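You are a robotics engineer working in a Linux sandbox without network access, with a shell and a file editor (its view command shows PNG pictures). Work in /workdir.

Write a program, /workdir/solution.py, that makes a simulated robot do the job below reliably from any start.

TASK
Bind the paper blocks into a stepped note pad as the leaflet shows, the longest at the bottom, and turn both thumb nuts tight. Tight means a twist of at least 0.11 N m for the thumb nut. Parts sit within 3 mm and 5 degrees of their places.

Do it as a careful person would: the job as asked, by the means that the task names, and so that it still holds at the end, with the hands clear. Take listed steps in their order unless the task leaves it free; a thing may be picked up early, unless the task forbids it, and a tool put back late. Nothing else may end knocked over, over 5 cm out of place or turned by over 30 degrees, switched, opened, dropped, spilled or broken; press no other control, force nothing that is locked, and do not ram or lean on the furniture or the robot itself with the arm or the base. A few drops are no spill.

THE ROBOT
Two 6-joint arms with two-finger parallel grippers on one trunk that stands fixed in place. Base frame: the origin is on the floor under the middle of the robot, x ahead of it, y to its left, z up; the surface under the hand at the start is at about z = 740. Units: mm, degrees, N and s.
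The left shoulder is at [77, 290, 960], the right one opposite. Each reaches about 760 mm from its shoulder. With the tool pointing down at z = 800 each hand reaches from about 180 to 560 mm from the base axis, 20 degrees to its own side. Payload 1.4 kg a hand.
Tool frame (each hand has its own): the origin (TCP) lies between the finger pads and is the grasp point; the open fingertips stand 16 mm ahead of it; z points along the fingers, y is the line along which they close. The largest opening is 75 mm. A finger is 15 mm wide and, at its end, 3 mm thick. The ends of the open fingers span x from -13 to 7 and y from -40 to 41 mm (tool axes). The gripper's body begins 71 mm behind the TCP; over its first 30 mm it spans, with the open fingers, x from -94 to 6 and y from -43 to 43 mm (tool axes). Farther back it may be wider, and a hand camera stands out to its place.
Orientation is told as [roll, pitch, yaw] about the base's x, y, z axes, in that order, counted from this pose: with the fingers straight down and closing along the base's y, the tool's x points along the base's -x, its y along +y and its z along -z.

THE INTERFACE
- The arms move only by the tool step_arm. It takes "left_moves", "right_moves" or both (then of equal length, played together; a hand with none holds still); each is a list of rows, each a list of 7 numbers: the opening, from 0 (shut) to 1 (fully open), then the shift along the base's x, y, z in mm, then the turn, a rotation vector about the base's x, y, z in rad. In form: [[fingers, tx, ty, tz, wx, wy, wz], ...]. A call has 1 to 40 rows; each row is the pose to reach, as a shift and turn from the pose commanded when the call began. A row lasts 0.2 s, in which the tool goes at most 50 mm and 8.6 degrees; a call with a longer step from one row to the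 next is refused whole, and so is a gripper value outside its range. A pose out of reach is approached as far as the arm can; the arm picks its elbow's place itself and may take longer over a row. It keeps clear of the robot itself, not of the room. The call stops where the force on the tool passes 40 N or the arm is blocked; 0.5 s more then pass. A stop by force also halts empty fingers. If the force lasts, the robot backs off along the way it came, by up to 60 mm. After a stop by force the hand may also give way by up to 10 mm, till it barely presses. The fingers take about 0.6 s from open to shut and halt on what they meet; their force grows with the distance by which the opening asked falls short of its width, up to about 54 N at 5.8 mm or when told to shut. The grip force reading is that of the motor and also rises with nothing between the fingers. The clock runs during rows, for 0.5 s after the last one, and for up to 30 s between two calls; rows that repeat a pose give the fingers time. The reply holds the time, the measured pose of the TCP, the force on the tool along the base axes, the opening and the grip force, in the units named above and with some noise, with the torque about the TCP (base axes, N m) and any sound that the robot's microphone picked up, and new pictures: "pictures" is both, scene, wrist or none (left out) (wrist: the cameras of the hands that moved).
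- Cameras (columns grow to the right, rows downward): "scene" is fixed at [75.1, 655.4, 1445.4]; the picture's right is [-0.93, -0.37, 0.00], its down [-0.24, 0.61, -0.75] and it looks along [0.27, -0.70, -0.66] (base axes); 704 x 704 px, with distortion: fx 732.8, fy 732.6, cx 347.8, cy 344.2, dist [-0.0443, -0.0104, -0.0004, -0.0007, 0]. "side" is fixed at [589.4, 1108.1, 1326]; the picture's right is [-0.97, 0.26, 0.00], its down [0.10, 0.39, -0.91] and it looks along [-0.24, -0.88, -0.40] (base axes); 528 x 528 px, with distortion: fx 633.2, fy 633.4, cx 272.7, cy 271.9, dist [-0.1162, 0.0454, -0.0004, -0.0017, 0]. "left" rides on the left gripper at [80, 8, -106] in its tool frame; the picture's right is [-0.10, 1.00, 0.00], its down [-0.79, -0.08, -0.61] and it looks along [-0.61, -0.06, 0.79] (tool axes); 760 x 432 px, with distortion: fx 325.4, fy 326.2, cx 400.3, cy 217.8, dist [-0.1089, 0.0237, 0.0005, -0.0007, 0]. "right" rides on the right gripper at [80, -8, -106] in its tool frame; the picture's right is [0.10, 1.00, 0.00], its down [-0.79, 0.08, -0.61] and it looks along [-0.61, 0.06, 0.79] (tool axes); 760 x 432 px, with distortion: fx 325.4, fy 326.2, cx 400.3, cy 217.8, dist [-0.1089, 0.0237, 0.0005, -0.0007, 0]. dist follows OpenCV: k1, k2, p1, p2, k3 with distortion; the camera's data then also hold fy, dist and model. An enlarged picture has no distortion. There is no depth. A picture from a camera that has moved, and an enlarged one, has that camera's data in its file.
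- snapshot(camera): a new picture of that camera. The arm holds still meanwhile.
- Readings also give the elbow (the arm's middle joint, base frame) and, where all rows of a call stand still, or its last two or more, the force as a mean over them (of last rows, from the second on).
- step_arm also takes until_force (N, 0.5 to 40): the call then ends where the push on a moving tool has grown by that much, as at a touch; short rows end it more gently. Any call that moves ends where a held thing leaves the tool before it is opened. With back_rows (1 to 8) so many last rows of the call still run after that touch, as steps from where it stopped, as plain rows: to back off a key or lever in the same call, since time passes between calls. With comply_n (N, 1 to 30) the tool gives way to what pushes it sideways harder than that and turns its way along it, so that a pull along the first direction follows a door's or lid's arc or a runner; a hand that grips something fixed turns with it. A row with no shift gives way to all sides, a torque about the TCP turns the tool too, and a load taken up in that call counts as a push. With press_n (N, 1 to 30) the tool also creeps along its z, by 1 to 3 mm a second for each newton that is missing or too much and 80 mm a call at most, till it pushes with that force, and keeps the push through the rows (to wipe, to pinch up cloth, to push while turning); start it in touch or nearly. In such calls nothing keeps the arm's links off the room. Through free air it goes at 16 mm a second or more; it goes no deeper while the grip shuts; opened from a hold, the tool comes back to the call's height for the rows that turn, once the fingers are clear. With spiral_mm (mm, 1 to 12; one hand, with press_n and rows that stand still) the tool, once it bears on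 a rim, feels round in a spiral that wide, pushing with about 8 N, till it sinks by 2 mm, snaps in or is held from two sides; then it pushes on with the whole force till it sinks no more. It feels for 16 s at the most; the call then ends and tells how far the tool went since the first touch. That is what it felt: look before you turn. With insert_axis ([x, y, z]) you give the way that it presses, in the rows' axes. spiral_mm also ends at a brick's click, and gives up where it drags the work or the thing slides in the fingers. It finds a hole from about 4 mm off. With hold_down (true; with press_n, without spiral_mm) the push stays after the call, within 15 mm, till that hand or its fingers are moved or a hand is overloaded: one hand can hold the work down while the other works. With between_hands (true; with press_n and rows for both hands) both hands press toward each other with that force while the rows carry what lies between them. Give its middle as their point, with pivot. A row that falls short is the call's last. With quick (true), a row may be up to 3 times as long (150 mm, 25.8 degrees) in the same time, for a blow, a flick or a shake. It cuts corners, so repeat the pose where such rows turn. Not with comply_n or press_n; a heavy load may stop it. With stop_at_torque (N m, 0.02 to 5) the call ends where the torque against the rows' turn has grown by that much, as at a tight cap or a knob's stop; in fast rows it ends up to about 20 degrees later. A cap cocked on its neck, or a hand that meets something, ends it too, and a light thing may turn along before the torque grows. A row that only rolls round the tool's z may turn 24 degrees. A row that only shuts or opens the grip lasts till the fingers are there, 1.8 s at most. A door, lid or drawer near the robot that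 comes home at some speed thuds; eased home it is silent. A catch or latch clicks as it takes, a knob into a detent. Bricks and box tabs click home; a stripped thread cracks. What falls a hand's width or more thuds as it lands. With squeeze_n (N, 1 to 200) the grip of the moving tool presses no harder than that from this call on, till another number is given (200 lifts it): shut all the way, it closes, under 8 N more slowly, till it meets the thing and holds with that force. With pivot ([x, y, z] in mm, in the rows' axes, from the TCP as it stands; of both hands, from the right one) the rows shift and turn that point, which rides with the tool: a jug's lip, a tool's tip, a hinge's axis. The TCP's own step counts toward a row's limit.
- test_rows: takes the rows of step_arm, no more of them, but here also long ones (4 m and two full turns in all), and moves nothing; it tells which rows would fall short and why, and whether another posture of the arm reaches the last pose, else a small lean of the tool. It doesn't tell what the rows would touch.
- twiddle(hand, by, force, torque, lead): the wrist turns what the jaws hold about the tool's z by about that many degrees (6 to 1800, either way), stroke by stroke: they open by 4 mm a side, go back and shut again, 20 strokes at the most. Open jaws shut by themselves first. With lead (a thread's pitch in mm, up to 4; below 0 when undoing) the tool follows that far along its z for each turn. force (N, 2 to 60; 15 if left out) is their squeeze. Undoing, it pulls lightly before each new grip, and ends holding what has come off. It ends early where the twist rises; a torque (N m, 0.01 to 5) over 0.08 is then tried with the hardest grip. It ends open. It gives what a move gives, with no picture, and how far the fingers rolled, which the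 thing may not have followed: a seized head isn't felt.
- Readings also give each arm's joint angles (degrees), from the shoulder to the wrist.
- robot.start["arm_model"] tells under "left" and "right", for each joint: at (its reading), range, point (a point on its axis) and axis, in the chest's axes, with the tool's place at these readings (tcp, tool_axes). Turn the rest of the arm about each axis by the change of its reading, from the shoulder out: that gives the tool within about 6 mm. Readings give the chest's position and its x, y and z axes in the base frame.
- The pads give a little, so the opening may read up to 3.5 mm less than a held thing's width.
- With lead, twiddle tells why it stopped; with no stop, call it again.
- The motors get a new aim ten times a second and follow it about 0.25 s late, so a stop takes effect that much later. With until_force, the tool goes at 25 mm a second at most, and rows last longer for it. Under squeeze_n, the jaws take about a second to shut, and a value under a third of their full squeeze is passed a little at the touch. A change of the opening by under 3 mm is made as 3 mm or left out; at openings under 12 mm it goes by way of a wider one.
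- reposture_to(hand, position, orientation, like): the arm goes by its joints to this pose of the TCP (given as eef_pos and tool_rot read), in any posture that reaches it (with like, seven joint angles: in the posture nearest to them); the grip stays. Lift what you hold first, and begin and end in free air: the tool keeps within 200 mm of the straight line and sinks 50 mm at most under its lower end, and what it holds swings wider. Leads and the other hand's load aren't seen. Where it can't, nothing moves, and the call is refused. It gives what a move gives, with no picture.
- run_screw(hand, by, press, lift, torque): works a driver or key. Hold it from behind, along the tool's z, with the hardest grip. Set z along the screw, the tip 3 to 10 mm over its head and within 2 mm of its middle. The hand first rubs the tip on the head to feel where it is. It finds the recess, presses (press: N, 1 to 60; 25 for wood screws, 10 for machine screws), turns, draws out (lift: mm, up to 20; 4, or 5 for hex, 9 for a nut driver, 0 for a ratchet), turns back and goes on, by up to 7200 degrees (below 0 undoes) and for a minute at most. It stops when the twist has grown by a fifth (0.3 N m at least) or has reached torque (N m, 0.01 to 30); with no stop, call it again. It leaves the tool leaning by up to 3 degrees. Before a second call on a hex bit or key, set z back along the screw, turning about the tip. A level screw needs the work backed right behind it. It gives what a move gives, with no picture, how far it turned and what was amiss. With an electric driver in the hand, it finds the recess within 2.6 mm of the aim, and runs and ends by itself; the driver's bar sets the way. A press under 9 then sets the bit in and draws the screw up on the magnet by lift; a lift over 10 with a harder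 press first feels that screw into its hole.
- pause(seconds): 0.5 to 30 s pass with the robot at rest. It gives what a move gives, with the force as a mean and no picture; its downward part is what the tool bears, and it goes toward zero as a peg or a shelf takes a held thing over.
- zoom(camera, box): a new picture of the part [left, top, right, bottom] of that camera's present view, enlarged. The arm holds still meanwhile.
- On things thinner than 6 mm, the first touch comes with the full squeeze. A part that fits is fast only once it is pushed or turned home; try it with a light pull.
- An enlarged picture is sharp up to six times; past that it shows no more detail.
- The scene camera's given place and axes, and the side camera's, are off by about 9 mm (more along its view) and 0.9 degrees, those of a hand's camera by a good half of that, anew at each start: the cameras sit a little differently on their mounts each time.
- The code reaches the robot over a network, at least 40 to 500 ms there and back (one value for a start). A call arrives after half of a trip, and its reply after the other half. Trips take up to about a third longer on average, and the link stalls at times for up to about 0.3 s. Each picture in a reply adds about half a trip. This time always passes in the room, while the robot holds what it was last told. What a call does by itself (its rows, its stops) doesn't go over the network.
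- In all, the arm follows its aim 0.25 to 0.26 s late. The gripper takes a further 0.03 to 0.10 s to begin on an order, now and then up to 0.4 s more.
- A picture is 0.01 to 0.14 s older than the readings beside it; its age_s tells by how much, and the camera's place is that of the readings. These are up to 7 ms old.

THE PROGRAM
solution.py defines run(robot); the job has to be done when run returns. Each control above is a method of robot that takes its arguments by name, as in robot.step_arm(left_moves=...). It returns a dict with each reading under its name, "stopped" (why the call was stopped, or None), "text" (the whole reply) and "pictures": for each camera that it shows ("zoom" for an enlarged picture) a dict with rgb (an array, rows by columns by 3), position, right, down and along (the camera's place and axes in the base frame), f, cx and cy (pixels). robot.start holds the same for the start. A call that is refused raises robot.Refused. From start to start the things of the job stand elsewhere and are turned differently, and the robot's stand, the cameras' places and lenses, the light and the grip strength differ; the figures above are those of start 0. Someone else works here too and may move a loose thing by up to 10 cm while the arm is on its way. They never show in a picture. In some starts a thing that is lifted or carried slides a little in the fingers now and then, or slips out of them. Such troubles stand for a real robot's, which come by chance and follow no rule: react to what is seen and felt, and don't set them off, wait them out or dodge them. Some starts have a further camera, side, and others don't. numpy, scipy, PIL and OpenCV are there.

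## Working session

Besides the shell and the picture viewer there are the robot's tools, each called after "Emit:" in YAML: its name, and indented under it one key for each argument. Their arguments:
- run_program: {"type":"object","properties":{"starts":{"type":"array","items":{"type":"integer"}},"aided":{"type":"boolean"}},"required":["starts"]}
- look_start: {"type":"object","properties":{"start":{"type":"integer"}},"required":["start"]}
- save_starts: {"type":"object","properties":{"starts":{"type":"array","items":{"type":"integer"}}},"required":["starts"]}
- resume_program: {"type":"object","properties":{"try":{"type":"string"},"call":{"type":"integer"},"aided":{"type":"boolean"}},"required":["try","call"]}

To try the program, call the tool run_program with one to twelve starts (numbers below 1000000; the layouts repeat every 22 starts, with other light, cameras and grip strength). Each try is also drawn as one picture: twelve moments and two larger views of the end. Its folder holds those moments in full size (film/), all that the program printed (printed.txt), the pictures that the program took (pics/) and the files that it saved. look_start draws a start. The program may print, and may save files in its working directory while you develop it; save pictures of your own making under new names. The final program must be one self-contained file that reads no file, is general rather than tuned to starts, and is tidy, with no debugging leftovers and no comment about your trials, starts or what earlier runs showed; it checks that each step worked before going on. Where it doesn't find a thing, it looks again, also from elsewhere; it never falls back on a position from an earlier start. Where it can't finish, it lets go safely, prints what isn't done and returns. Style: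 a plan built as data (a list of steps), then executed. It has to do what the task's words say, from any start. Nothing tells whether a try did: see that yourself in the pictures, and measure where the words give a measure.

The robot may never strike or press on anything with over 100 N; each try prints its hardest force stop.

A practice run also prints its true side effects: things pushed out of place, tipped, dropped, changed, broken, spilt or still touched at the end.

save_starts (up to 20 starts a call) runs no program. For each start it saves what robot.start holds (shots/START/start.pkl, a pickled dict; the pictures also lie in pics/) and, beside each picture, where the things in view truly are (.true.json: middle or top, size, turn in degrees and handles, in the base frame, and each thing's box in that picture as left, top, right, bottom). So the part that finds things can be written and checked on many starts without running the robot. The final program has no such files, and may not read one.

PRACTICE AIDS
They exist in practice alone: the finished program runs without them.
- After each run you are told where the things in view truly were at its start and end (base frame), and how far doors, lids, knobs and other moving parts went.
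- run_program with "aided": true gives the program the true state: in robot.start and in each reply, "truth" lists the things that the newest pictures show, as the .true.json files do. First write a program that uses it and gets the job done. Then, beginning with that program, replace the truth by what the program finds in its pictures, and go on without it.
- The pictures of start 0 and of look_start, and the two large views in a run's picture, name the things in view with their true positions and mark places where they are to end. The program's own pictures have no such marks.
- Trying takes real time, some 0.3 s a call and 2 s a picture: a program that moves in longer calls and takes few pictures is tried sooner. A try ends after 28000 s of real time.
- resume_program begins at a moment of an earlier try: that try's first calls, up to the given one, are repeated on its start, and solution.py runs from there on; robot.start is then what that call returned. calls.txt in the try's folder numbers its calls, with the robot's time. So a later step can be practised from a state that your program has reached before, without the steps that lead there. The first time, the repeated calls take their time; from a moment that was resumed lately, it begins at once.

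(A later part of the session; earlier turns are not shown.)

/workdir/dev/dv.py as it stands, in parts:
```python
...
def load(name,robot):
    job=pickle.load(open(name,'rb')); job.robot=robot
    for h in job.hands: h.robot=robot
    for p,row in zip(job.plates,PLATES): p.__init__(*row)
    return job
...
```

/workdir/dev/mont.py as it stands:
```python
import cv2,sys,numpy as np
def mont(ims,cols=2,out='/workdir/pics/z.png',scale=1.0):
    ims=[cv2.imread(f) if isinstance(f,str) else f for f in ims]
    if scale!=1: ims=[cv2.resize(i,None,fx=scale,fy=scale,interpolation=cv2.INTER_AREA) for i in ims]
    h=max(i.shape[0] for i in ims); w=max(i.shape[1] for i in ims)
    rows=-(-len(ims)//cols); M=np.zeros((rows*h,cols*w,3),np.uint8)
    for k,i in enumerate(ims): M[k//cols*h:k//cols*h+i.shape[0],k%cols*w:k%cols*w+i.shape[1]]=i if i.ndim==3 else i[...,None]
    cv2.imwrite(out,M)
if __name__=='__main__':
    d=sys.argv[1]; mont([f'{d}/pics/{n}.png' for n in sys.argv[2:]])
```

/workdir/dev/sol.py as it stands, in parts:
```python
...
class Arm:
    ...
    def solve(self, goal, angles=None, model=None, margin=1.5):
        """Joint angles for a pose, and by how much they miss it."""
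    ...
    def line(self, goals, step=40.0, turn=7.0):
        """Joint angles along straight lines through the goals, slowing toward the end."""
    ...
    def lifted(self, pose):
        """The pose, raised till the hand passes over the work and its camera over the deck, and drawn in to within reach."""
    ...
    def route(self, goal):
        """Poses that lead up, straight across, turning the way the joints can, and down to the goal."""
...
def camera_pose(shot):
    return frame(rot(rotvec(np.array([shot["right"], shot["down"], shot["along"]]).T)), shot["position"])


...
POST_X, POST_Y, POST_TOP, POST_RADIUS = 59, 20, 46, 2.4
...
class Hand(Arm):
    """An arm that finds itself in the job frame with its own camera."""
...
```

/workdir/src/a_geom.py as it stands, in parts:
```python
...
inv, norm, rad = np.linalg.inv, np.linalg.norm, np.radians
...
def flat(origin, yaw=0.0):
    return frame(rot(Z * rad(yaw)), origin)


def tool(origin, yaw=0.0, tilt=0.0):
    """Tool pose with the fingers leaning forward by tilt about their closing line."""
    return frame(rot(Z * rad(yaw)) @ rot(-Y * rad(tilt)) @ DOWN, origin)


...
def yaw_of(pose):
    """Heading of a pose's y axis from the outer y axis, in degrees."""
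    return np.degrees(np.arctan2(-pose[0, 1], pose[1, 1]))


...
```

```bash
cd /workdir && cat src/i_job.py
```

```text
# ---------------------------------------------------------------- the job

ASIDE = (-120, 0)           # where things are put that are in the way
TIP_CLEARANCE = 4.5         # fingertips that open lower over the stack than this may drag its top block along
PITCH_PER_DEGREE = 0.8 / 360
RUN_SQUEEZE, FIRM_SQUEEZE = 15, 55      # the firm grip slips round a nut at about 0.2 N m
RESISTING, TIGHT, JAMMED = 0.2, 0.15, 0.45      # torques, as read, at which a stroke ends


class Job(Cell):
    level = BOARD[5]        # the top of the stack
    last_seen = None        # where the part in work was last known to be

    def take(self, part, hand, grip, width):
        """Pick a part up with this hold on it. Returns whether it did; if not, where it lies is noted anew."""
        planned, tumble = part.pose, part.tumble
        part.tried += ((hand, 180 - lean_of(grip)),)
        self.travel(hand, shifted(planned @ grip, Z * 40), grip=open_for(width))
        view = self.look(hand)
        if not (view and self.identify(part, hand, view, planned, known=True)):
            self.search([part], planned[:3, 3])
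            return False
        goal, alike = part.pose @ grip, part.tumble == tumble and abs(yaw_of(inv(planned) @ part.pose)) < 25
        if not (alike and can_close(hand, goal, width, FIXTURES + self.things(part), 0.7)):
            return False
        hand.move(hand.nose_up(shifted(goal, Z * 16), TIP, 1.8))
        hand.glide(TIP, apply(goal, TIP) + Z * 6, step=1.2)
        for _ in range(3):
            hand.glide(TIP, apply(part.pose @ grip, TIP), step=1.2)
            view = self.look(hand) or hand.view_of(hand.snapshot())
            pose, share = fit_part(part, [view], part.pose, spread_of((1.5, 1.5, 0.3), (0.3, 0.3, 1.5)))
            miss = apply(inv(pose) @ view.pose @ inv(hand.mount), TIP) - apply(grip, TIP)
            LOG("  down", part, [view], pose, share, miss, colour_share(part, view, pose))
            if share < 0.45 or not (part.tumble or colour_share(part, view, pose) > TINTED):
                self.search([part], planned[:3, 3])
                return False
            part.pose = pose
            if (abs(miss) < (3, 2.5, 1.2)).all() and has_room(hand, shifted(pose @ grip, Z * miss[2]), [width], self.things(part)):
                break
        else:
            return False
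        hold = inv(closed_on(part, inv(part.pose) @ hand.pose))
        hand.fingers(0, squeeze_n=part.squeeze)
        hand.part, hand.hold, hand.width = part, hold, width
        self.last_seen, part.pose = part.pose[:3, 3], None
        LOG("grip", part, None, None, hand.name, hand.opening, 180 - lean_of(grip), apply(grip, TIP))
        if not hand.holds():
            hand.let_go()
            self.search([part], planned[:3, 3])
            return False
        hand.move(shifted(hand.pose, Z * 30))
        return True

    def reach_for(self, part, targets, hands):
        """Take a part so that it can be brought to the targets, or else make way for that.

        Returns the hand and the turn to give the targets, or None while the part is not in the hand.
        """
        near = [other for other in self.parts if other is not part and not other.mounted and other.pose is not None
                and norm((other.pose - part.pose)[:2, 3]) < 150]
        over = [other for other in near if lies_on(other, part) and other.pose[2, 3] > part.pose[2, 3] - 8]
        near = [other for other in near if other in over + self.nuts or not lies_on(part, other)]
        way = None if over else choose_grip(hands, part, part.pose, targets, FIXTURES + self.things(part))
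        if way is None and not self.clear_way(part, targets, hands, over, near):
            self.search(near + [part], part.pose[:3, 3])
            raise Trouble(f"there is no way to take the {part.name}")
        return (way[0], way[3]) if way and self.take(part, *way[:3]) else None

    def fetch(self, part, targets, hands):
        """Get a part into a hand that can bring it to the targets. Returns the hand and the turn to give the targets."""
        for count in range(10):
            if part.pose is None:
                self.search([part], self.last_seen)
            if count == 6 and self.set_aside(part):         # it may be easier to take from another place
                continue
            taken = self.right(part) if part.tumble else self.reach_for(part, targets, hands)
            if taken:
                return taken
        raise Trouble(f"the {part.name} cannot be picked up")

    def right(self, nut):
        """Work toward standing a fallen nut up: give it most of a quarter turn and let it rock through the rest."""
        tipped = tumbled(nut.tumble - RIGHTING_TURN) @ inv(tumbled(nut.tumble))
        grip, things = tipped @ gripping(FALLEN_CORNER, RIGHTING_TILT), FIXTURES + self.things(nut)
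        ways = [(hand, place) for hand in sorted(self.hands, key=lambda hand: abs(hand.heading_to(nut.pose[:3, 3])))
                for place in islice(self.places_for(hand, nut, grip, 2 * NUT_RADIUS, ASIDE), 1)]
        if not ways:
            raise Trouble("there is no room to stand the thumb nut up")
        hand, place = min(ways, key=lambda way: not choose_grip([way[0]], nut, nut.pose, [way[1] @ tipped], things))
        LOG("right", nut, None, None, hand.name, nut.tumble, place[:3, 3], yaw_of(place))
        if self.reach_for(nut, [place @ tipped], [hand]):
            self.put_down(hand, place @ tipped)
            self.search([nut], place[:3, 3])

    def clear_way(self, part, targets, hands, over, near):
        """Move what hinders the taking of a part, or else that part to where it is easier to take."""
        def can_take(pose, *but):
            return choose_grip(hands, part, pose, targets, FIXTURES + self.things(part, *but))

        if over:
            return any(self.set_aside(other) for other in sorted(over, key=lambda other: -other.pose[2, 3]))
        near = sorted(near, key=lambda other: other.box[1]) if can_take(part.pose, *near) else []
        return (any(can_take(part.pose, other) and self.set_aside(other) for other in near)
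                or self.set_aside(part, can_take) or self.shove(part))

    def shove(self, part):
        """Push a plate that is hemmed in along with the shut fingers. Returns whether there is a way to."""
        way = isinstance(part, Plate) and choose_shove(self.hands, part, self.things(part))
        if way:
            hand, start, push = way
            LOG("shove", part, None, None, hand.name, apply(start, TIP), 180 - lean_of(start), push)
            self.travel(hand, shifted(start, Z * 40), grip=0)
            self.look(hand)
            hand.move(shifted(start, Z * 8))
            self.look(hand)
            hand.move(start)
            hand.go(shifted(start, push), step=5, free=False, until_force=20)
            hand.move(shifted(hand.pose, Z * 12 - push / 6), shifted(hand.pose, Z * 50))
            self.search([part], part.pose[:3, 3] + push)
        return bool(way)

    def places_for(self, hand, part, grip, width, near):
        """Free places, the nearest first, where a hand with this hold on a part can lay it down."""
        things = FIXTURES + self.things(part)
        for place in free_places(part, self.things(), near):
            low, high = (shifted(place @ grip, Z * lift) for lift in (6, 60))
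            if can_close(hand, low, width, things) and elbow_bend(hand, [low, high]) > 35:
                yield place

    def set_aside(self, part, suits=None):
        """Move a part to a free place that suits, or from where it can be taken again. Returns whether there is a way to."""
        def can_lift(pose, hands=self.hands):
            return choose_grip(hands, part, pose, [], FIXTURES + self.things(part))

        hands = sorted(self.hands, key=lambda hand: abs(hand.heading_to(part.pose[:3, 3])))
        for hand, grip, width, _ in filter(None, (can_lift(part.pose, [hand]) for hand in hands)):
            for place in filter(suits or can_lift, islice(self.places_for(hand, part, closed_on(part, grip), width, ASIDE), 0, 160, 8)):
                LOG("aside", part, None, None, hand.name, place[:3, 3], yaw_of(place))
                if self.take(part, hand, grip, width):
                    self.put_down(hand, place)
                return True
        return False

    def put_down(self, hand, place):
        """Lay what the hand holds down at this place."""
        part = hand.part
        self.travel(hand, shifted(place, Z * 20) @ inv(hand.hold))
        self.inspect(hand)
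        goal = place @ inv(hand.hold)
        tips = apply(goal, np.vstack([finger(TIP_POINTS[:6], opening, way) for opening in (hand.width, 70) for way in (1, -1)]))
        lift = max((floor_under(tips, FIXTURES) - tips[:, 2]).max() + 1, 0.3)
        hand.move(shifted(goal, Z * (lift + 6)))
        hand.glide(TIP, apply(goal, TIP) + Z * lift, step=1.2, dive=0.3, free=False)
        hand.let_go()
        part.pose = place

    def inspect(self, hand):
        """See where the hand is and how its part sits in it. Returns whether the part was made out."""
        part, shot, pose = hand.part, hand.snapshot(), hand.pose @ hand.hold
        close = hand.enlarge(hand.view_of(shot), apply(pose, corners((-30, 12, -30, 30, 0, 4)) + part.holes), 25)
        views, _ = hand.locate([shot, close], self.things() + [(pose, part.box)])
        tool_pose, fits = views[0].pose @ inv(hand.mount), []
        for slack in (5, 14):
            fits.append(fit_held(part, views, tool_pose, hand.hold, slack))
            if fits[-1][1] > 0.65:
                break
        pose, seen = max(fits, key=lambda fit: fit[1])
        LOG("inspect", part, views, pose, _, seen, "slip", offset(inv(tool_pose @ hand.hold) @ pose, np.eye(4)),
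            "at", np.r_[apply(pose, part.holes), rotvec(pose[:3, :3])])
        if seen > 0.53:
            hand.hold = inv(hand.pose) @ pose
        return seen > 0.53

    def lower_onto_posts(self, hand, seat, depth):
        """Lower the held part, in line with its seat, till the posts' tips are this deep in its holes."""
        part = hand.part
        spot = apply(seat, part.holes) * (1, 1, 0)

        def goal(height):
            return shifted(seat, Z * (height - seat[2, 3])) @ inv(hand.hold)

        def glide(height, **options):
            hand.glide(apply(hand.hold, part.holes), spot + Z * (POST_TOP + height), **options)

        for height in (14, 28, 42):
            self.travel(hand, goal(POST_TOP + height))
            if self.inspect(hand):
                break
        else:
            raise Trouble(f"the {part.name} is not made out between the fingers")
        for _ in range(6):
            if not has_room(hand, goal(POST_TOP), [hand.width], []):
                break
            hand.move(hand.nose_up(goal(POST_TOP + 13), apply(hand.hold, part.holes), 1.8))
            glide(7, step=1.2)
            self.inspect(hand)
            glide(2.5)
            for beyond in (3, 5):
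                glide(-depth - beyond, free=False)
                seen, off = self.inspect(hand), apply(hand.pose @ hand.hold, part.holes) - spot
                if not seen or off[2] > POST_TOP - 0.7 or norm(off[:2]) > 3:
                    break
                if off[2] < POST_TOP - depth:
                    return
        raise Trouble(f"the {part.name} does not go onto the posts")

    def seated(self, part, seat, hand):
        """Look whether a plate lies on the stack with the posts through its holes."""
        view = self.look(hand) or hand.view_of(hand.snapshot())
        views = [view, hand.close_up(view, apply(seat, corners((-30, 12, -30, 30, 0, 4)) + part.holes), 25)]
        pose, _ = fit_part(part, views, seat, spread_of((1.5, 1.5, 0.2), (0.2, 0.2, 1.5)), (4, 3, 2, 1.5, 1))
        pose, share = fit_part(part, views, pose, spread_of(1.5, 1.5))
        off, colour = offset(pose, seat), colour_share(part, view, pose)
        LOG("seated", part, views, pose, share, colour, off)
        in_place = (abs(off - np.r_[0, 0, 0.5, 0, 0, 0]) < (3.5, 3.5, 2.2, *rad((4, 4, 4)))).all()
        return in_place and share > 0.55 and share + colour > 1.25

    def view_pad(self):
        """Bring a hand to where it sees the posts."""
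        for hand, pose in self.viewpoints(np.array([POST_X - 15, 0, self.level]), 190, self.hands)[:1]:
            self.travel(hand, pose, grip=75)
            return hand
        raise Trouble("no hand can look at the posts")

    def thread(self, part):
        """Put a plate over the posts and down on the stack."""
        seat = flat(np.array([POST_X, 0, self.level]) - part.holes)
        if part.pose is not None or not self.seated(part, seat, self.view_pad()):
            hand, turn = self.fetch(part, [seat, shifted(seat, Z * (POST_TOP + 12 - self.level))], self.hands)
            self.lower_onto_posts(hand, seat @ turn, 2.2)
            lift = TIP_CLEARANCE - apply(inv(hand.hold), TIP)[2]
            if self.level + lift < apply(hand.pose @ hand.hold, part.holes)[2] - 1.5:
                hand.move(shifted(seat @ turn, Z * lift) @ inv(hand.hold), step=3, free=False)
            hand.let_go()
            if not (self.seated(part, seat, hand) or self.seated(part, seat, self.view_pad())):
                raise Trouble(f"the {part.name} does not lie flat on the stack")
        part.pose, part.mounted = seat, True
        self.level += part.thickness

    def stroke_plan(self, post):
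        """The hand, its hold on a nut on this post, and the headings between which it can swing."""
        plans = []
        for hand in self.hands:
            middle = hand.heading_to(post)
            for tilt in range(24, 49, 3):
                grip = gripping(NUT_CORNER, tilt)
                for half in (55, 47, 40, 30, 20):
                    poses = [flat(post, middle + part * half) @ grip for part in (-1, 0, 1)]
                    if elbow_bend(hand, poses) > 45 and all(has_room(hand, pose, [28], SURFACES) for pose in poses):
                        plans.append((tilt + max(tilt - 39, 0) - half, hand, grip, (middle + half, middle - half)))
                        break
        if not plans:
            raise Trouble("no hand can turn the nut")
        return min(plans, key=lambda plan: plan[0])[1:]

    def nut_on_post(self, nut, post, hand):
        """Look for the nut on its post. Returns its height over the bar, or None."""
        view, nut.tumble = self.look(hand) or hand.view_of(hand.snapshot()), 0
        fits = [fit_part(nut, [view], flat(post + Z * height), spread_of((0.7, 0.7, 2), 0.3)) for height in (0, 2, 4, 6)]
        pose, share = max(fits, key=lambda fit: fit[1])
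        off = pose[:3, 3] - post
        LOG("nut", nut, [view], pose, share, colour_share(nut, view, pose), faintest(nut, view, pose), off)
        if share + faintest(nut, view, pose) < 0.85 or norm(off[:2]) > 3:
            return None
        nut.pose = pose
        return off[2]

    def start_nut(self, nut, post):
        """Set a nut on a post and give it its first turn."""
        hand, _, ends = self.stroke_plan(post)
        first, last = np.mean(ends) + 12, np.mean(ends) - 25
        hand, turn = self.fetch(nut, [flat(post, first), flat(post, last), flat(post + Z * 20, first)], [hand])
        hand.hold = hand.hold @ inv(turn)
        self.lower_onto_posts(hand, flat(post, first), 0.7)
        nut.mounted = True
        hand.swing(inv(hand.hold), post * (1, 1, 0) + Z * (POST_TOP - 3), last, free=False)
        hand.let_go(30)

    def strokes(self, nut, post):
        """Bring a hand round the nut on a post. Returns functions that tell the nut's height and give it one stroke."""
        hand, grip, (first, last) = self.stroke_plan(post)
        middle = flat(post, (first + last) / 2) @ grip

        def height():
            found = self.nut_on_post(nut, post, hand)
            if found is None:
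                nut.pose, nut.mounted, self.last_seen = None, False, post
                raise Trouble("the thumb nut is not on its post")
            return found

        def stroke(squeeze, torque, most=180):
            """Returns the angle turned, and whether the twist grew by this torque."""
            centre, spare = np.r_[post[:2], nut.pose[2, 3]], max(first - last - most, 0) / 2
            hand.swing(grip, centre, first - spare)
            hand.fingers(0, squeeze_n=squeeze)
            gripped = abs(hand.opening - 2 * NUT_RADIUS) < 3
            stopped = gripped and hand.swing(grip, centre, last + spare, free=False, stop_at_torque=torque) or ""
            turned = first - spare - yaw_of(hand.pose @ inv(grip))
            LOG("stroke", None, None, None, squeeze, torque, hand.opening, turned, hand.reply[hand.name + "_torque"][2],
                apply(hand.pose @ inv(grip), np.zeros(3)) - centre, bool(stopped), hand)
            hand.fingers(open_for(2 * NUT_RADIUS))
            if not gripped or stopped and "torque" not in stopped and "left the tool" not in stopped:
                raise Trouble(stopped or "the fingers miss the thumb nut")
            nut.pose[2, 3] = max(centre[2] - PITCH_PER_DEGREE * turned, post[2])
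            return turned, "torque" in stopped

        self.travel(hand, shifted(middle, Z * 35), grip=open_for(2 * NUT_RADIUS))
        above = height()
        hand.move(shifted(middle, Z * (above + 17)))
        hand.move(shifted(middle, Z * height()))
        return height, stroke

    def screw_down(self, nut, side):
        """Start a nut on its post and run it down, with a light grip, till it meets the bar."""
        post = np.array([POST_X, side * POST_Y, self.level])
        if not nut.mounted and (nut.pose is not None or self.nut_on_post(nut, post, self.view_pad()) is None):
            self.start_nut(nut, post)
        nut.mounted = True
        height, stroke = self.strokes(nut, post)
        heights = [height()]
        while heights[-1] > 1 and (len(heights) < 4 or heights[-1] < heights[-4] - 1):
            turned = 0
            while turned < min(1, heights[-1] - 0.3) / PITCH_PER_DEGREE:
                turned += max(stroke(RUN_SQUEEZE, JAMMED)[0], 30)
            heights.append(height())
        if heights[-1] > 2:
            raise Trouble("the thumb nut does not run down its post")

    def tighten(self, nut, side):
        """Turn a nut with a firm grip till it resists, and on till the fingers slip round it."""
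        if not nut.mounted:
            self.screw_down(nut, side)
        height, stroke = self.strokes(nut, np.array([POST_X, side * POST_Y, self.level]))
        slips = 0
        for _ in range(12):
            if slips < 2 and stroke(FIRM_SQUEEZE, RESISTING)[1]:
                stroke(FIRM_SQUEEZE, JAMMED, 50)
                slips += 1
        if not stroke(FIRM_SQUEEZE, TIGHT)[1] or height() > 2:
            raise Trouble("the thumb nut is not tight on the bar")

    def recover(self):
        """After a mishap: lay down whatever is held, unless it is on the thread, and open the fingers."""
        for nut in self.nuts:
            nut.shaken = True
        for hand in self.hands:
            part = hand.part
            if part and not part.mounted:
                for place in islice(self.places_for(hand, part, inv(hand.hold), hand.width, hand.pose[:2, 3] - (60, 0)), 0, 30, 10):
                    if not (hand.part and hand.holds()) or self.attempt(f"lay the {part.name} down", self.put_down, hand, place):
                        break
            if hand.part or hand.grip == 0:
                self.last_seen = hand.pose[:3, 3]
                hand.let_go()

    def finish(self):
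        for hand in self.hands:
            self.park(hand)


def make_plan(job):
    """The steps of the job: what each is called, what does it, and with what."""
    plan = [("find the jig", job.find_jig, ()), ("find the parts", job.find_parts, ())]
    plan += [(f"put the {plate.name} on the posts", job.thread, (plate,)) for plate in job.plates]
    nuts = list(zip(("left", "right"), job.nuts, (1, -1)))
    plan += [(f"screw the {name} thumb nut down", job.screw_down, (nut, side)) for name, nut, side in nuts]
    return plan + [(f"tighten the {name} thumb nut", job.tighten, (nut, side)) for name, nut, side in nuts[::-1]]


def execute(job, plan):
    """Do the steps in order, each with a few tries. Returns the names of those that are left undone."""
    for index, (name, action, arguments) in enumerate(plan):
        STEP_HOOK(job, index, name)
        for _ in range(4):
            if job.attempt(name, action, *arguments):
                break
            job.attempt("free the hands", job.recover)
        else:
            return [step[0] for step in plan[index:]]
    return []


def run(robot):
    job = Job(robot)
    undone = execute(job, make_plan(job)) + execute(job, [("take the hands clear", job.finish, ())])
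    print("not done: " + "; ".join(undone) if undone else "done")
```

```bash
cd /workdir && cat src/e_hand.py; cat dev/build.py; cat dev/wrap.py; ls runs/063_start251/pics | tail -12; ls runs/063_start251/film
```

```text
# ---------------------------------------------------------------- an arm with its camera

FOUND = 0.4          # share of a body's edges that must be seen


class Hand(Arm):
    """An arm that finds itself in the job frame with its own camera."""
    cast = (0, 0)           # the tint of the racks' wood in this camera
    part, hold, width = None, None, 75          # what it holds, that part's pose in the tool's frame, and how wide it is

    def holds(self):
        return -6.5 < self.opening - self.width < 4.5

    def play(self, path, *arguments, **options):
        stopped = super().play(path, *arguments, **options)
        LOG("stopped", None, None, None, stopped, self.opening, self.pose[:3, 3]) if stopped else None
        if self.part and not self.holds():
            raise Trouble(f"the {self.part.name} slipped out of the {self.name} hand")
        return stopped

    def move(self, *goals, **options):
        """Move through the goals, which nothing should stop."""
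        stopped = self.go(*goals, **options)
        if stopped:
            raise Trouble(f"the {self.name} arm was stopped on its way: {stopped}")

    def let_go(self, rise=50):
        """Open the fingers and rise."""
        self.part = None
        self.fingers(open_for(self.width))
        self.move(shifted(self.pose, Z * rise))

    def swing(self, grip, centre, to, **options):
        """Swing the tool, at this pose in a nut's frame, about the nut's axis to a heading."""
        now = to + wrap(yaw_of(self.pose @ inv(grip)) - to)
        headings = np.linspace(now, to, int(abs(to - now) / 7.5) + 2)[1:]
        return self.go(*[flat(centre, heading) @ grip for heading in headings], turn=8.0, **options)

    def view_of(self, shot):
        pose = self.pose
        view = View(shot, pose @ self.mount @ inv(self.read_pose @ self.read_mount) @ camera_pose(shot), self.cast)
        cover_hand(view, pose, self.opening)
        return view

    def snapshot(self):
        self.settle()
        shot = self.robot.snapshot(camera=self.name)["pictures"][self.name]
        LOG("  creep", None, None, None, offset(camera_pose(shot) @ inv(self.read_mount), self.read_pose))
        self.note(camera_pose(shot) @ inv(self.read_mount), self.motors)
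        return shot

    def enlarge(self, view, points, margin=12):
        """An enlarged picture of where these points lie in the view."""
        pixels = view.project(points)
        size = np.array(view.rgb.shape[1::-1], float)
        middle = (pixels.min(0) + pixels.max(0)) / 2
        half = size / 2 * np.clip(((np.ptp(pixels, axis=0) + 2 * margin) / size).max(), 1 / 6, 1)
        middle = np.clip(middle, half, size - half)
        box = [int(round(v)) for v in (*(middle - half), *(middle + half))]
        return self.robot.zoom(camera=self.name, box=box)["pictures"]["zoom"]

    def close_up(self, view, points, margin=12):
        """An enlarged view of these points, from where the hand still stands."""
        close = self.view_of(self.enlarge(view, points, margin))
        close.pose = view.pose @ inv(self.pose @ self.mount) @ close.pose
        return close

    def find_fingers(self):
        """Find how the camera sits on the hand, from the outline of the fingers. Returns whether it did."""
        self.fingers(75, pictures="wrist")
        shot = self.reply["pictures"][self.name]
        LOG("mount", None, None, None, self.read_mount[:3, 3], (inv(self.read_pose) @ camera_pose(shot))[:3, 3])
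        self.read_mount = inv(self.read_pose) @ camera_pose(shot)
        view, edges = View(shot, self.read_mount), finger_edges(self.opening)
        grey = cv2.GaussianBlur(np.log(view.image.mean(2) + 10), (0, 0), 1.5)
        along = view.project(edges[:, :3] + 0.1 * edges[:, 3:6]) - view.project(edges[:, :3])
        across = 2 * np.c_[-along[:, 1], along[:, 0]] / norm(along, axis=1)[:, None]

        def contrast(pose):
            at = view.project(edges[:, :3], pose)
            return np.clip(view.sample((at - across)[None], grey) - view.sample((at + across)[None], grey), -0.3, 0.5).mean()

        shifts = grid(range(-15, 16), range(-15, 16), range(-18, 19, 4))
        view.pose = max((self.read_mount @ frame(origin=shift) for shift in shifts), key=contrast)
        prior = carried(view.pose) @ spread_of((5, 5, 8), 0.5) @ carried(view.pose).T
        pose, _, _ = fit_edges([(view, edges)], np.eye(4), prior, (2, 1.5, 1, 0.7))
        close = self.enlarge(view, apply(pose, edges[edges[:, 2] > -20, :3]))
        close = View(close, view.pose @ inv(camera_pose(shot)) @ camera_pose(close))
        pose, _, share = fit_edges([(view, edges), (close, edges)], pose, prior, (2, 1.5, 1.5), np.eye(4))
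        LOG("fingers", None, None, None, self.name, share)
        if share > 0.55:
            self.mount = inv(pose) @ view.pose
        return share > 0.55

    def find_cast(self, view):
        pixels = view.project(PATTERN[(PATTERN[:, 2] > 0) & (abs(PATTERN[:, 1]) > RACK[2])])
        self.cast = np.median(view.sample(pixels[None, view.shows(pixels)], view.tints())[0], 0) + view.cast

    def locate(self, shots, things=(), rough=False):
        """Learn where the hand truly is from the jig in its pictures. Returns the views and the share of edges found."""
        views = [self.view_of(shot) for shot in shots]
        pose, slope = self.pose, self.sensitivity()
        to_job = carried(frame(origin=pose[:3, 3]))
        prior = to_job @ (4 * slope @ self.doubt @ slope.T + spread_of(1, 0.2)) @ to_job.T
        guess = align_roughly(views[0]) if rough else np.eye(4)
        edges = jig_edges(apply(inv(guess), views[0].pose[:3, 3]), things)
        widths = (4, 3, 2, 1.5, 1, 0.7, 0.7)
        fits = [fit_edges([(views[0], edges)], guess, prior, widths, np.eye(4))]
        if fits[0][2] < 0.55:
            fits += [fit_edges([(views[0], edges)], shifted(guess, 5 * way), 4 * prior, (6, 5) + widths, np.eye(4))
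                     for way in (0 * X, X, -X, Y, -Y, Z, -Z)]
        seen, information, share = max(fits, key=lambda fit: fit[2])
        if len(views) > 1:
            seen, information, _ = fit_edges([(view, edges) for view in views], seen, prior, widths[3:], np.eye(4))
        if share > FOUND:
            self.learn(inv(seen) @ pose, inv(to_job.T @ information @ to_job + inv(spread_of(50, 20))) + spread_of(0.05, 0.02))
            for view in views:
                view.pose = inv(seen) @ view.pose
        return views, share
import glob,sys,ast
src=''.join(open(f).read() for f in sorted(glob.glob('/workdir/src/[a-z]_*.py')))
open('/workdir/dev/sol.py','w').write(src)
lines=src.split('\n'); drop=set()
for n in ast.walk(ast.parse(src)):
    if isinstance(n,ast.Expr) and lines[n.lineno-1].strip().startswith(('LOG(','STEP_HOOK(')): drop|=set(range(n.lineno-1,n.end_lineno))
final='\n'.join(l for k,l in enumerate(lines) if k not in drop); ast.parse(final)
assert 'LOG' not in final and 'HOOK' not in final
open('/workdir/dev/final.py','w').write(final)
if len(sys.argv)>1: open('/workdir/solution.py','w').write(final)
import sys; sys.path.insert(0,'/workdir/dev')
from dv import *
def run(robot):
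    HOOK.update(stop=None,most=8)
    try: sol.run(Rec(robot))
    except Stop: pass
463_left.json
463_left.png
464_zoom.json
464_zoom.png
468_left.json
468_left.png
469_zoom.json
469_zoom.png
475_left.json
475_left.png
476_zoom.json
476_zoom.png
00_0s.png
01_32s.png
02_66s.png
03_94s.png
04_123s.png
05_157s.png
06_211s.png
07_265s.png
08_338s.png
09_419s.png
10_547s.png
11_662s.png
```

```bash
cd /workdir && cat dev/dv.py; cat dev/rp.py; cat runs/063_start251/pics/475_left.json
```

```text
import sys,os,time,pickle,json,glob
sys.path.insert(0,'/workdir/dev')
from sol import *
from mont import mont
np.set_printoptions(precision=2,suppress=True,linewidth=170)
def show(e): return np.r_[e[:3],np.degrees(e[3:])]
def truth(st):
    th={}
    for f in glob.glob(f'/workdir/shots/{st%22}/pics/*.true.json'):
        for t in json.load(open(f))['things']: th[(t['name'],tuple(t['centre']))]=t
    return list(th.values())
def truejob(st):
    b=([t for t in truth(st) if t['name']=='back board']+[dict(centre=(543,10) if st%22==10 else (493,-90),yaw=-90)])[0]
    return flat((*b['centre'][:2],740),b['yaw']+90)
def draw(view,edges,pose=np.eye(4),sc=1,im=None,col=(0,255,0),mask=False):
    if im is None:
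        im=(255*(view.rgb[...,::-1]/255.)**.75).astype(np.uint8)
        if mask: im[view.free==0,2]=90
        im=cv2.resize(im,None,fx=sc,fy=sc,interpolation=cv2.INTER_CUBIC)
    p=view.project(apply(pose,edges[:,:3])); ok=view.shows(p)
    for q in p[ok]:
        x,y=np.round((q+.5)*sc-.5).astype(int); im[y:y+1+(sc>1),x:x+1+(sc>1)]=col
    return im
NAMES=[('purple paper block',134,3),('blue paper block',126,3),('teal paper block',118,3),('green paper block',110,3),('yellow paper block',102,3),('orange paper block',94,3),('red paper block',86,3),('pink paper block',78,3),('front cover',70,2),('binding bar',22,5)]
def trueparts(st):
    J=inv(truejob(st)); out=[]
    for n,l,t,*r in PLATES:
        p=Plate(n,l,t,*r); T=([x for x in truth(st) if x['name']==n]+[None])[0]
        if T is None: continue
        p.pose=J@flat((*T['centre'][:2],754 if l>30 else max(740.85,T['centre'][2]-2.5)),T['yaw']+90); out.append(p)
    return out
def calib(robot,st):
    job=truejob(st); L,R=Hand(robot,'left',job),Hand(robot,'right',job)
    for h,s in ((R,-1),(L,1)):
        h.go(tool((-100,s*120,170),0,10)); sh=h.snapshot()
        f=h.find_fingers(sh); v,share=h.locate([sh],rough=True)
        h.go(tool((-60,s*60,110),-s*20,25)); v,share2=h.locate([h.snapshot()]); print(h.name,'fingers %.2f jig %.2f %.2f'%(f,share,share2))
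        h.go(tool((-100,s*120,170),0,10),tool((-200,s*270,200)))
    return L,R
def keep(name,*objs):
    rb=[o.robot for o in objs if hasattr(o,'robot')]
    for o in objs:
        if hasattr(o,'robot'): o.robot=None; o.reply=None
    pickle.dump(objs,open(name,'wb'))
    for o in objs:
        if hasattr(o,'robot'): o.robot=rb[0]
class Rec:
    """records replies (without pixels) for offline replay"""
    def __init__(s,robot):
        s.n=0; s.robot=robot; s.start=robot.start; s.Refused=robot.Refused; s.f=open('rec.pkl','wb'); pickle.dump(robot.start,s.f)
    def __getattr__(s,name):
        def call(**k):
            s.n+=1
            try: r=getattr(s.robot,name)(**k)
            except s.Refused as e:
                pickle.dump((name,k,str(e)),s.f); s.f.flush(); raise
            q=dict(r); q['pictures']={c:{**p,'rgb':int(p['rgb'][::7,::7].sum())} for c,p in r.get('pictures',{}).items()}
            pickle.dump((name,k,q),s.f); s.f.flush(); return r
        return call
class End(BaseException): pass
class Replay:
    class Refused(Exception): pass
    def __init__(s,d):
        s.d=d=sorted(glob.glob(f'/workdir/runs/{d}*'),key=len)[0]; f=open(d+'/rec.pkl','rb'); s.start=pickle.load(f); s.log=[]; s.i=0; s.n=0
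        try:
            while 1: s.log.append(pickle.load(f))
        except EOFError: pass
        s.files=[x for x in sorted(glob.glob(d+'/pics/*.png'),key=lambda x:int(os.path.basename(x).split('_')[0])) if not os.path.basename(x).startswith('000_')]
        s.map={}; k=0
        for i,(n,a,r) in enumerate(s.log):
            if isinstance(r,dict):
                for c in r['pictures']:
                    while k<len(s.files) and not s.files[k].endswith('_'+c+'.png'): k+=1
                    if k<len(s.files): s.map[i,c]=s.files[k]; k+=1
    def get(s,i):
        n,a,r=s.log[i]; r=dict(r); r['pictures']={c:{**p,'rgb':cv2.imread(s.map[i,c])[...,::-1].copy()} for c,p in r['pictures'].items()}
        for c,p in r['pictures'].items(): assert int(p['rgb'][::7,::7].sum())==s.log[i][2]['pictures'][c]['rgb']
        return r
    def __getattr__(s,name):
        def call(**k):
            if s.i>=len(s.log) or s.log[s.i][0]!=name: raise End(f'{s.i}: {name}')
            s.i+=1
            if isinstance(s.log[s.i-1][2],str): raise s.Refused(s.log[s.i-1][2])
            return s.get(s.i-1)
        return call
import sol
NPIC=[0]
def LOG(tag,part=None,views=None,pose=None,*a):
    f=lambda x:(np.array2string(show(x) if x.shape==(6,) else x,precision=1,suppress_small=True) if isinstance(x,np.ndarray) else '%.2f'%x if isinstance(x,(float,np.floating)) else str(x))
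    n=''
    if views is not None and SAVE[0]:
        NPIC[0]+=1; n='#%d'%NPIC[0]; os.makedirs('dbg',exist_ok=True)
        ims=[draw(v,part.edges(apply(inv(pose),v.pose[:3,3])),pose) if pose is not None else v.rgb[...,::-1] for v in views]
        mont(ims,cols=len(ims),out='dbg/%03d.jpg'%NPIC[0])
    line=' '.join([tag,n,part.name[:6] if part else '']+[f(x) for x in a])
    if QUIET[0]: open('log.txt','a').write(line+'\n')
    else: print(line)
SAVE=[True]; QUIET=[True]
sol.LOG=LOG
def startno(): return int(os.getcwd().split('start')[-1].split('_')[0])
def dump(job,name):
    rb=job.robot; job.robot=None; rs=[h.reply for h in job.hands]
    for h in job.hands: h.robot=None; h.reply=None
    pickle.dump(job,open(name,'wb')); job.robot=rb
    for h,r in zip(job.hands,rs): h.robot=rb; h.reply=r
def load(name,robot):
    job=pickle.load(open(name,'rb')); job.robot=robot
    for h in job.hands: h.robot=robot
    for p,row in zip(job.plates,PLATES): p.__init__(*row)
    return job
def shot_of(f):
    d=json.load(open(f[:-4]+'.json')); d['rgb']=cv2.imread(f)[...,::-1].copy(); return d
def saveview(v,name):
    pickle.dump(dict(rgb=v.rgb,pose=v.pose,f=v.focal[0],fy=v.focal[1],cx=v.centre[0],cy=v.centre[1],dist=v.dist,free=v.free),open(name,'wb'))
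def loadview(name):
    d=pickle.load(open(name,'rb')); v=View(d,d['pose']); v.free=d['free']; return v

class Stop(BaseException): pass
HOOK=dict(stop=None)
def STEP_HOOK(job,index,name):
    index+=HOOK.get('first',0)
    LOG('== %d %s  call %d t %.0f'%(index,name,getattr(job.robot,'n',0),time.time()-T0)); dump(job,'job%02d.pkl'%index)
    if HOOK['stop']==index: raise Stop()
sol.STEP_HOOK=STEP_HOOK; T0=time.time()
def print_(*a):
    e=sys.exc_info()[1]
    if e is not None and not isinstance(e,Trouble):
        import traceback; print(traceback.format_exc())
    print(*a); LOG('!!',None,None,None,*a); HOOK['n']=HOOK.get('n',0)+1
    if HOOK['n']>=HOOK.get('most',99): raise Stop()
sol.print=print_

def pack(v): return dict(png=cv2.imencode('.jpg',v.rgb,[1,97])[1],pose=v.pose.copy(),f=v.focal[0],fy=v.focal[1],cx=v.centre[0],cy=v.centre[1],dist=v.dist,free=np.packbits(v.free),cast=v.cast)
def unpack(d):
    v=View(dict(d,rgb=cv2.imdecode(d['png'],1)),d['pose'],d['cast']); v.free=np.unpackbits(d['free'])[:v.free.size].reshape(v.free.shape); return v
_LOG=LOG
def LOG(tag,part=None,views=None,pose=None,*a):
    if tag=='stroke':
        hand=a[-1]; a=a[:-1]
        if a[0]>20 and 'truth' in hand.robot.start:
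            tr=hand.robot.snapshot(camera=hand.name).get('truth'); tr=tr.get('things',[]) if isinstance(tr,dict) else tr
            a+=([(t['centre'][1:],t['yaw']) for t in tr or [] if t['name']=='thumb nut'],)
    _LOG(tag,part,views,pose,*a)
    if views is not None and KEEP[0]:
        with open(KEEP[0],'ab') as f: pickle.dump((NPIC[0],tag.strip(),part and part.name,[pack(v) for v in views],pose,a),f)
KEEP=['views.pkl']; sol.LOG=LOG
def records(run):
    out=[]
    for d in sorted(glob.glob(f'/workdir/runs/{run}*')):
        if not os.path.exists(d+'/views.pkl'): continue
        f=open(d+'/views.pkl','rb')
        try:
            while 1: out.append((os.path.basename(d),)+pickle.load(f))
        except EOFError: pass
    return out
def part_named(n): return Nut() if n=='thumb nut' else Plate(*[r for r in PLATES if r[0]==n][0])

def resume(robot,run,index,stop=None,most=99):
    d=glob.glob(f'/workdir/runs/{run}*')[0]; rb=Rec(robot); job=load(d+'/job%02d.pkl'%index,rb)
    HOOK.update(first=index,stop=stop,most=most)
    try: execute(job,make_plan(job)[index:])
    except Stop: pass
if 'runs' not in os.getcwd() or 1:
    try:
        if not os.getcwd().startswith('/workdir/dev'): open('sol_used.py','w').write(open('/workdir/dev/sol.py').read())
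    except OSError: pass
from dv import *
rb=Replay(sys.argv[1]); a,b=int(sys.argv[2]),int(sys.argv[3]); full=len(sys.argv)>4
for i,(n,k,r) in enumerate(rb.log[a:b],a):
    if isinstance(r,str): print(i+1,n,'REFUSED',r); continue
    if n!='step_arm': print(i+1,n); continue
    h='left' if 'left_moves' in k else 'right'; rows=k[h+'_moves']
    t=r['text']
    print(i+1,h,len(rows),np.round(rows[-1],2),{a:b for a,b in k.items() if a not in(h+'_moves','pictures')},r[h+'_eef_pos'],r[h+'_tool_rot'],r[h+'_joint angles'],'F',r[h+'_wrist_force'],r['stopped'])
    if full: print('    ',[l for l in t.split('\n') if not l.startswith(('left_','right_','time','chest'))])
{"position": [558.0, 202.3, 880.8], "right": [0.9972, -0.0281, -0.0691], "down": [0.0599, -0.2496, 0.9665], "along": [-0.0443, -0.968, -0.2472], "f": 325.4, "cx": 400.3, "cy": 217.8, "fy": 326.2, "dist": [-0.1089, 0.0237, 0.0005, -0.0007, 0], "model": "radial", "age_s": 0.023}
```

View /workdir/runs/063_start251/pics/475_left.png

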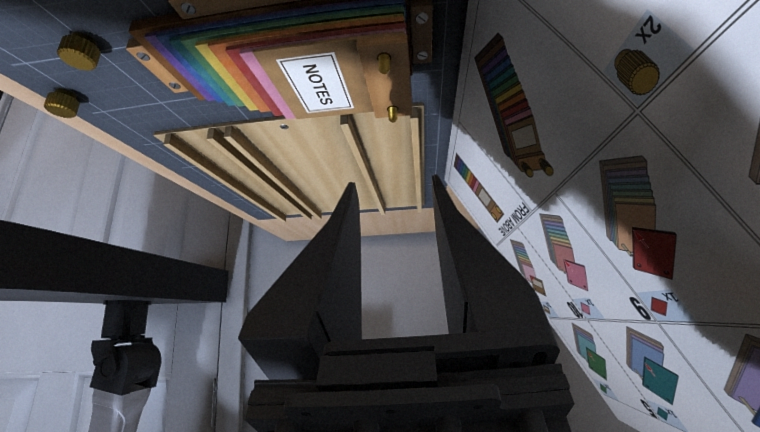

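```bash
cd /workdir/dev && ls ../shots | tr '\n' ' '; ls ../runs | grep -E "start(9|31|53|75|97|119|141|163|185|207|229)$" | tr '\n' ' '; cat > x1.py <<'E'
from dv import *
class R: pass
r=R(); r.start=pickle.load(open('/workdir/shots/9/start.pkl','rb'))
h=Hand(r,'left'); h.to_job=inv(flat((493,60,740)))
print(h.low,h.high,h.rest)
shot=json.load(open('/workdir/runs/063_start251/pics/475_left.json'))
s0=json.load(open(sorted(glob.glob('/workdir/runs/063_start251/pics/*_left.json'))[0]))
rp=camera_pose(shot)@inv(h.read_mount)
print(rp)
a,m=h.solve(rp,h.rest,h.chain,margin=-5); print(a,m)
h.motors=a; h.read_pose=rp
print(h.pose, POST_X)
for goal in (h.to_job@tool((380,340,1200),0,50), tool((-108,24,50),-30,36)):
    rt=h.route(goal)
    ang=h.angles
    for p in rt:
        ang,m=h.solve(p,ang); print(p[:3,3],round(yaw_of(p)),ang,round(m,1))
    try: h.line(rt); print('ok')
    except Trouble as e: print(e)
E
python3 x1.py
```

```text
0 1 10 11 12 13 14 15 16 17 18 19 2 20 21 22 23 24 25 26 27 28 29 3 30 31 32 33 34 35 36 37 38 39 4 40 41 5 6 7 8 9 030_start9 033_start31 040_start53 044_start141 045_start163 053_start185 057_start9 060_start207 [-148.  -88.    2.  -88.    2. -118.] [173. 118. 175.  88. 178. 118.] [24.9   6.14 87.68 87.09 90.55 24.95]
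[[ -0.12   0.99  -0.07 552.4 ]
 [  0.79   0.05  -0.61  74.45]
 [ -0.6   -0.13  -0.79 845.72]
 [  0.     0.     0.     1.  ]]
[ 17.29  76.97  13.75  81.05  52.73 -64.64] 0.025437531336664394
[[ -0.12   0.99  -0.07  59.38]
 [  0.79   0.05  -0.61  14.46]
 [ -0.6   -0.13  -0.79 105.71]
 [  0.     0.     0.     1.  ]] 59
[ 26.86  60.45 164.76] -74 [ 14.6   42.65  65.09  56.    58.16 -52.82] 0.0
[ -1.11 104.36 223.81] -59 [ 11.5   25.54  79.29  51.6   63.87 -41.81] 0.0
[-29.08 148.27 282.86] -45 [  7.76  11.88  85.34  52.46  69.56 -31.68] 0.0
[-57.05 192.18 341.9 ] -30 [  3.15   1.41  85.36  56.47  74.86 -22.43] 0.0
[-85.03 236.09 400.95] -15 [ -2.7   -5.57  80.38  62.09  79.28 -14.08] 0.0
[-113.  280.  460.] 0 [-10.23  -8.76  70.86  68.34  82.18  -6.61] 0.0
ok
[ 0.56 19.03 98.81] -70 [ 22.18  44.34  76.27  42.27  65.77 -42.75] 0.0
[-53.72  21.51  91.9 ] -51 [ 27.68  29.12 104.46  19.9   78.84 -20.09] 0.0
[-108.   24.   85.] -30 [ 34.3   16.8  128.54  -1.27  92.53   3.49] 0.0
[-108.   24.   50.] -30 [ 34.3   22.85 130.81  -9.59  92.53   3.49] 0.0
ok
```

```bash
cd /workdir/dev && cat > x2.py <<'E'
from dv import *
class R: pass
r=R(); r.start=pickle.load(open('/workdir/shots/9/start.pkl','rb'))
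h=Hand(r,'left'); h.to_job=inv(flat((493,60,740)))
shot=json.load(open('/workdir/runs/063_start251/pics/475_left.json'))
rp=camera_pose(shot)@inv(h.read_mount)
a,m=h.solve(rp,h.rest,h.chain,margin=-5)
h.motors=a; h.read_pose=rp
rng=np.random.default_rng(0); nf=0; shown=0
for k in range(300):
    h.errors=rng.normal(size=36)*h.SPREAD; h.motors=a+rng.normal(size=6)*1.0
    p0=h.pose
    if not 70<p0[2,3]<110: continue
    res=[]
    for goal in (h.to_job@tool((380,340,1200),0,50), tool((-108,24,50),-30,36)):
        rt=h.route(goal)
        try: h.line(rt); res.append(1)
        except Trouble as e: res.append(0)
    nf+=1
    if sum(res)<2:
        print(k,res,p0[:3,3],h.angles); shown+=1
        if shown<4:
            print(' lifted',h.lifted(p0)[:3,3],h.solve(h.lifted(p0)),h.solve(p0,h.rest))
            ang=h.angles
            for p in rt:
                ang,m=h.solve(p,ang); print('  ',p[:3,3],round(yaw_of(p)),ang,round(m,1))
print(nf,shown)
E
python3 x2.py
```

```text
9 [0, 0] [ 90.45  14.14 104.23] [ 16.53  77.15  13.31  81.82  53.75 -64.78]
 lifted [ 90.45  14.14 104.23] (array([ 16.53,  77.15,  13.31,  81.82,  53.75, -64.78]), np.float64(0.0)) (array([ 16.53,  73.32,  21.16,  77.82,  53.75, -64.78]), np.float64(0.0062865801834962026))
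   [40.84 16.6  99.42] -75 [ 20.26  87.13   3.5   86.5   63.5  -50.97] 64.3
   [-8.77 19.07 94.61] -61 [ 24.31  96.75   3.5   86.5   72.97 -35.01] 159.4
   [-58.39  21.53  89.81] -46 [ 29.01 113.24   3.5   86.5   83.   -16.63] 301.8
   [-108.   24.   85.] -30 [ 35.94 116.5    3.5   86.5   96.75   7.  ] 331.9
   [-108.   24.   50.] -30 [ 36.52 116.5    3.5   86.5   98.24   7.9 ] 304.6
25 [0, 0] [35.92  9.13 90.05] [ 17.67  78.13  13.41  82.1   54.45 -63.05]
 lifted [31.43 11.34 90.05] (array([ 17.6 ,  70.32,  29.17,  74.18,  54.45, -63.14]), np.float64(0.016799194585341747)) (array([ 17.67,  77.51,  14.69,  81.44,  54.45, -63.05]), np.float64(0.015798553868481127))
   [-15.05  15.56  88.36] -68 [ 21.99  45.35  75.79  42.67  66.84 -42.72] 0.0
   [-61.52  19.78  86.68] -50 [ 26.75  30.31 103.4   20.09  79.23 -21.82] 0.0
   [-108.   24.   85.] -30 [ 32.31  18.48 126.73  -1.34  92.03  -0.24] 0.0
   [-108.   24.   50.] -30 [ 32.23  24.74 128.45  -9.26  91.99  -0.31] 0.0
30 [0, 0] [71.75 26.98 89.79] [ 17.25  78.71  15.47  81.    52.97 -66.27]
 lifted [67.14 28.92 89.79] (array([ 17.17,  84.81,   3.5 ,  86.5 ,  52.96, -66.43]), np.float64(4.558854719354313)) (array([ 17.25,  76.73,  19.52,  78.92,  52.97, -66.27]), np.float64(0.016130647685985624))
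   [23.35 27.69 92.72] -75 [ 20.95  89.86   3.5   86.5   62.09 -52.2 ] 70.8
   [-20.43  26.46  95.65] -61 [ 24.98  98.88   3.5   86.5   70.89 -35.75] 166.4
   [-64.22  25.23  98.57] -46 [ 29.41 115.33   3.5   86.5   79.86 -17.49] 313.9
   [-108.    24.   101.5] -30 [ 35.52 116.5    3.5   86.5   91.71   4.98] 336.3
   [-108.   24.   50.] -30 [ 36.21 116.5    3.5   86.5   93.4    5.99] 298.3
31 [0, 0] [ 68.23   9.4  104.29] [ 19.33  76.15  12.99  82.27  53.52 -63.31]
41 [0, 0] [65.68  8.15 97.39] [ 17.32  77.43  12.81  81.56  54.29 -65.81]
44 [0, 0] [56.41 -1.62 84.35] [ 15.36  77.42  11.36  82.23  52.4  -63.68]
51 [0, 0] [ 89.87  47.17 106.54] [ 17.13  76.35  12.26  79.91  54.41 -64.71]
58 [0, 0] [68.35 49.73 92.38] [ 16.94  75.11  14.69  81.32  51.77 -63.16]
62 [0, 0] [47.85  4.98 94.56] [ 17.52  77.07  13.76  79.74  52.59 -64.88]
93 [0, 0] [50.09 55.09 88.05] [ 15.75  77.35  14.2   80.15  51.56 -64.07]
107 [0, 0] [ 80.56  -2.26 102.27] [ 17.14  78.3   14.25  80.2   53.41 -64.77]
115 [0, 0] [76.11 15.09 91.36] [ 16.89  77.64  12.55  82.13  53.43 -65.51]
117 [0, 0] [27.6  -3.69 79.16] [ 18.31  78.82  13.65  81.62  52.64 -64.81]
127 [0, 0] [ 59.9   72.72 104.65] [ 16.6   76.61  14.15  82.62  53.36 -64.67]
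140 [0, 0] [44.66 59.32 82.18] [ 16.32  76.77  13.49  80.42  54.69 -64.64]
143 [0, 0] [ 83.48  29.99 104.36] [ 16.29  78.89  13.59  81.58  51.86 -65.22]
154 [0, 1] [37.66 22.94 89.3 ] [ 17.19  76.66  13.52  79.08  53.47 -63.95]
161 [0, 0] [110.33 -16.26  82.82] [ 17.31  77.56  16.82  80.22  53.87 -64.02]
169 [0, 0] [25.82 20.31 76.96] [ 16.55  77.67  13.34  82.29  52.   -63.06]
172 [0, 0] [ 15.46  -0.43 103.24] [ 18.76  77.48  12.75  80.07  51.42 -65.63]
175 [0, 0] [44.72 85.78 75.24] [ 16.85  77.25  14.13  83.37  52.48 -64.68]
194 [0, 0] [71.38 42.59 95.03] [ 17.64  76.58  12.38  80.58  54.07 -64.54]
201 [0, 0] [-12.92  18.59  82.54] [ 19.06  76.36  13.59  81.69  53.14 -65.42]
202 [0, 0] [83.11 33.   84.25] [ 17.84  77.24  15.48  79.25  52.26 -63.9 ]
224 [0, 0] [75.02 79.14 93.84] [ 17.81  76.3   14.35  81.97  52.55 -63.68]
226 [0, 0] [63.68 50.04 82.37] [ 17.01  76.41  14.71  81.96  53.36 -63.84]
230 [0, 0] [44.53 -2.62 96.81] [ 18.88  75.3   13.97  81.17  50.98 -62.91]
240 [0, 0] [82.29 -3.5  80.65] [ 17.1   76.87  13.95  81.29  53.12 -66.62]
245 [0, 0] [ 77.44  34.96 101.72] [ 16.02  77.6   15.22  81.9   53.69 -64.64]
247 [0, 0] [ 59.29  -5.8  103.21] [ 17.89  77.55  15.48  79.77  52.99 -65.38]
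253 [0, 0] [51.33 29.36 85.62] [ 16.65  76.77  13.03  81.16  52.74 -64.41]
255 [0, 0] [ 70.84  56.28 105.47] [ 17.09  76.97  12.45  80.48  51.59 -64.8 ]
261 [0, 0] [82.63 59.87 96.1 ] [ 18.45  76.57  13.47  80.54  51.24 -65.23]
264 [0, 0] [63.41 21.42 99.72] [ 17.31  76.06  12.99  81.34  52.88 -64.75]
266 [0, 0] [73.85 21.42 82.16] [ 18.5   74.44  14.39  81.95  52.92 -65.26]
268 [0, 0] [33.95 43.05 80.38] [ 17.89  76.67  13.04  82.16  53.52 -64.92]
286 [0, 0] [ 62.69  70.21 100.94] [ 16.69  76.31  14.26  82.02  53.95 -64.24]
289 [1, 0] [26.24 14.38 95.6 ] [ 17.26  77.69  13.73  82.26  52.2  -64.54]
296 [0, 0] [76.05 43.   70.94] [ 17.36  76.42  13.8   82.43  54.25 -64.05]
103 39
```

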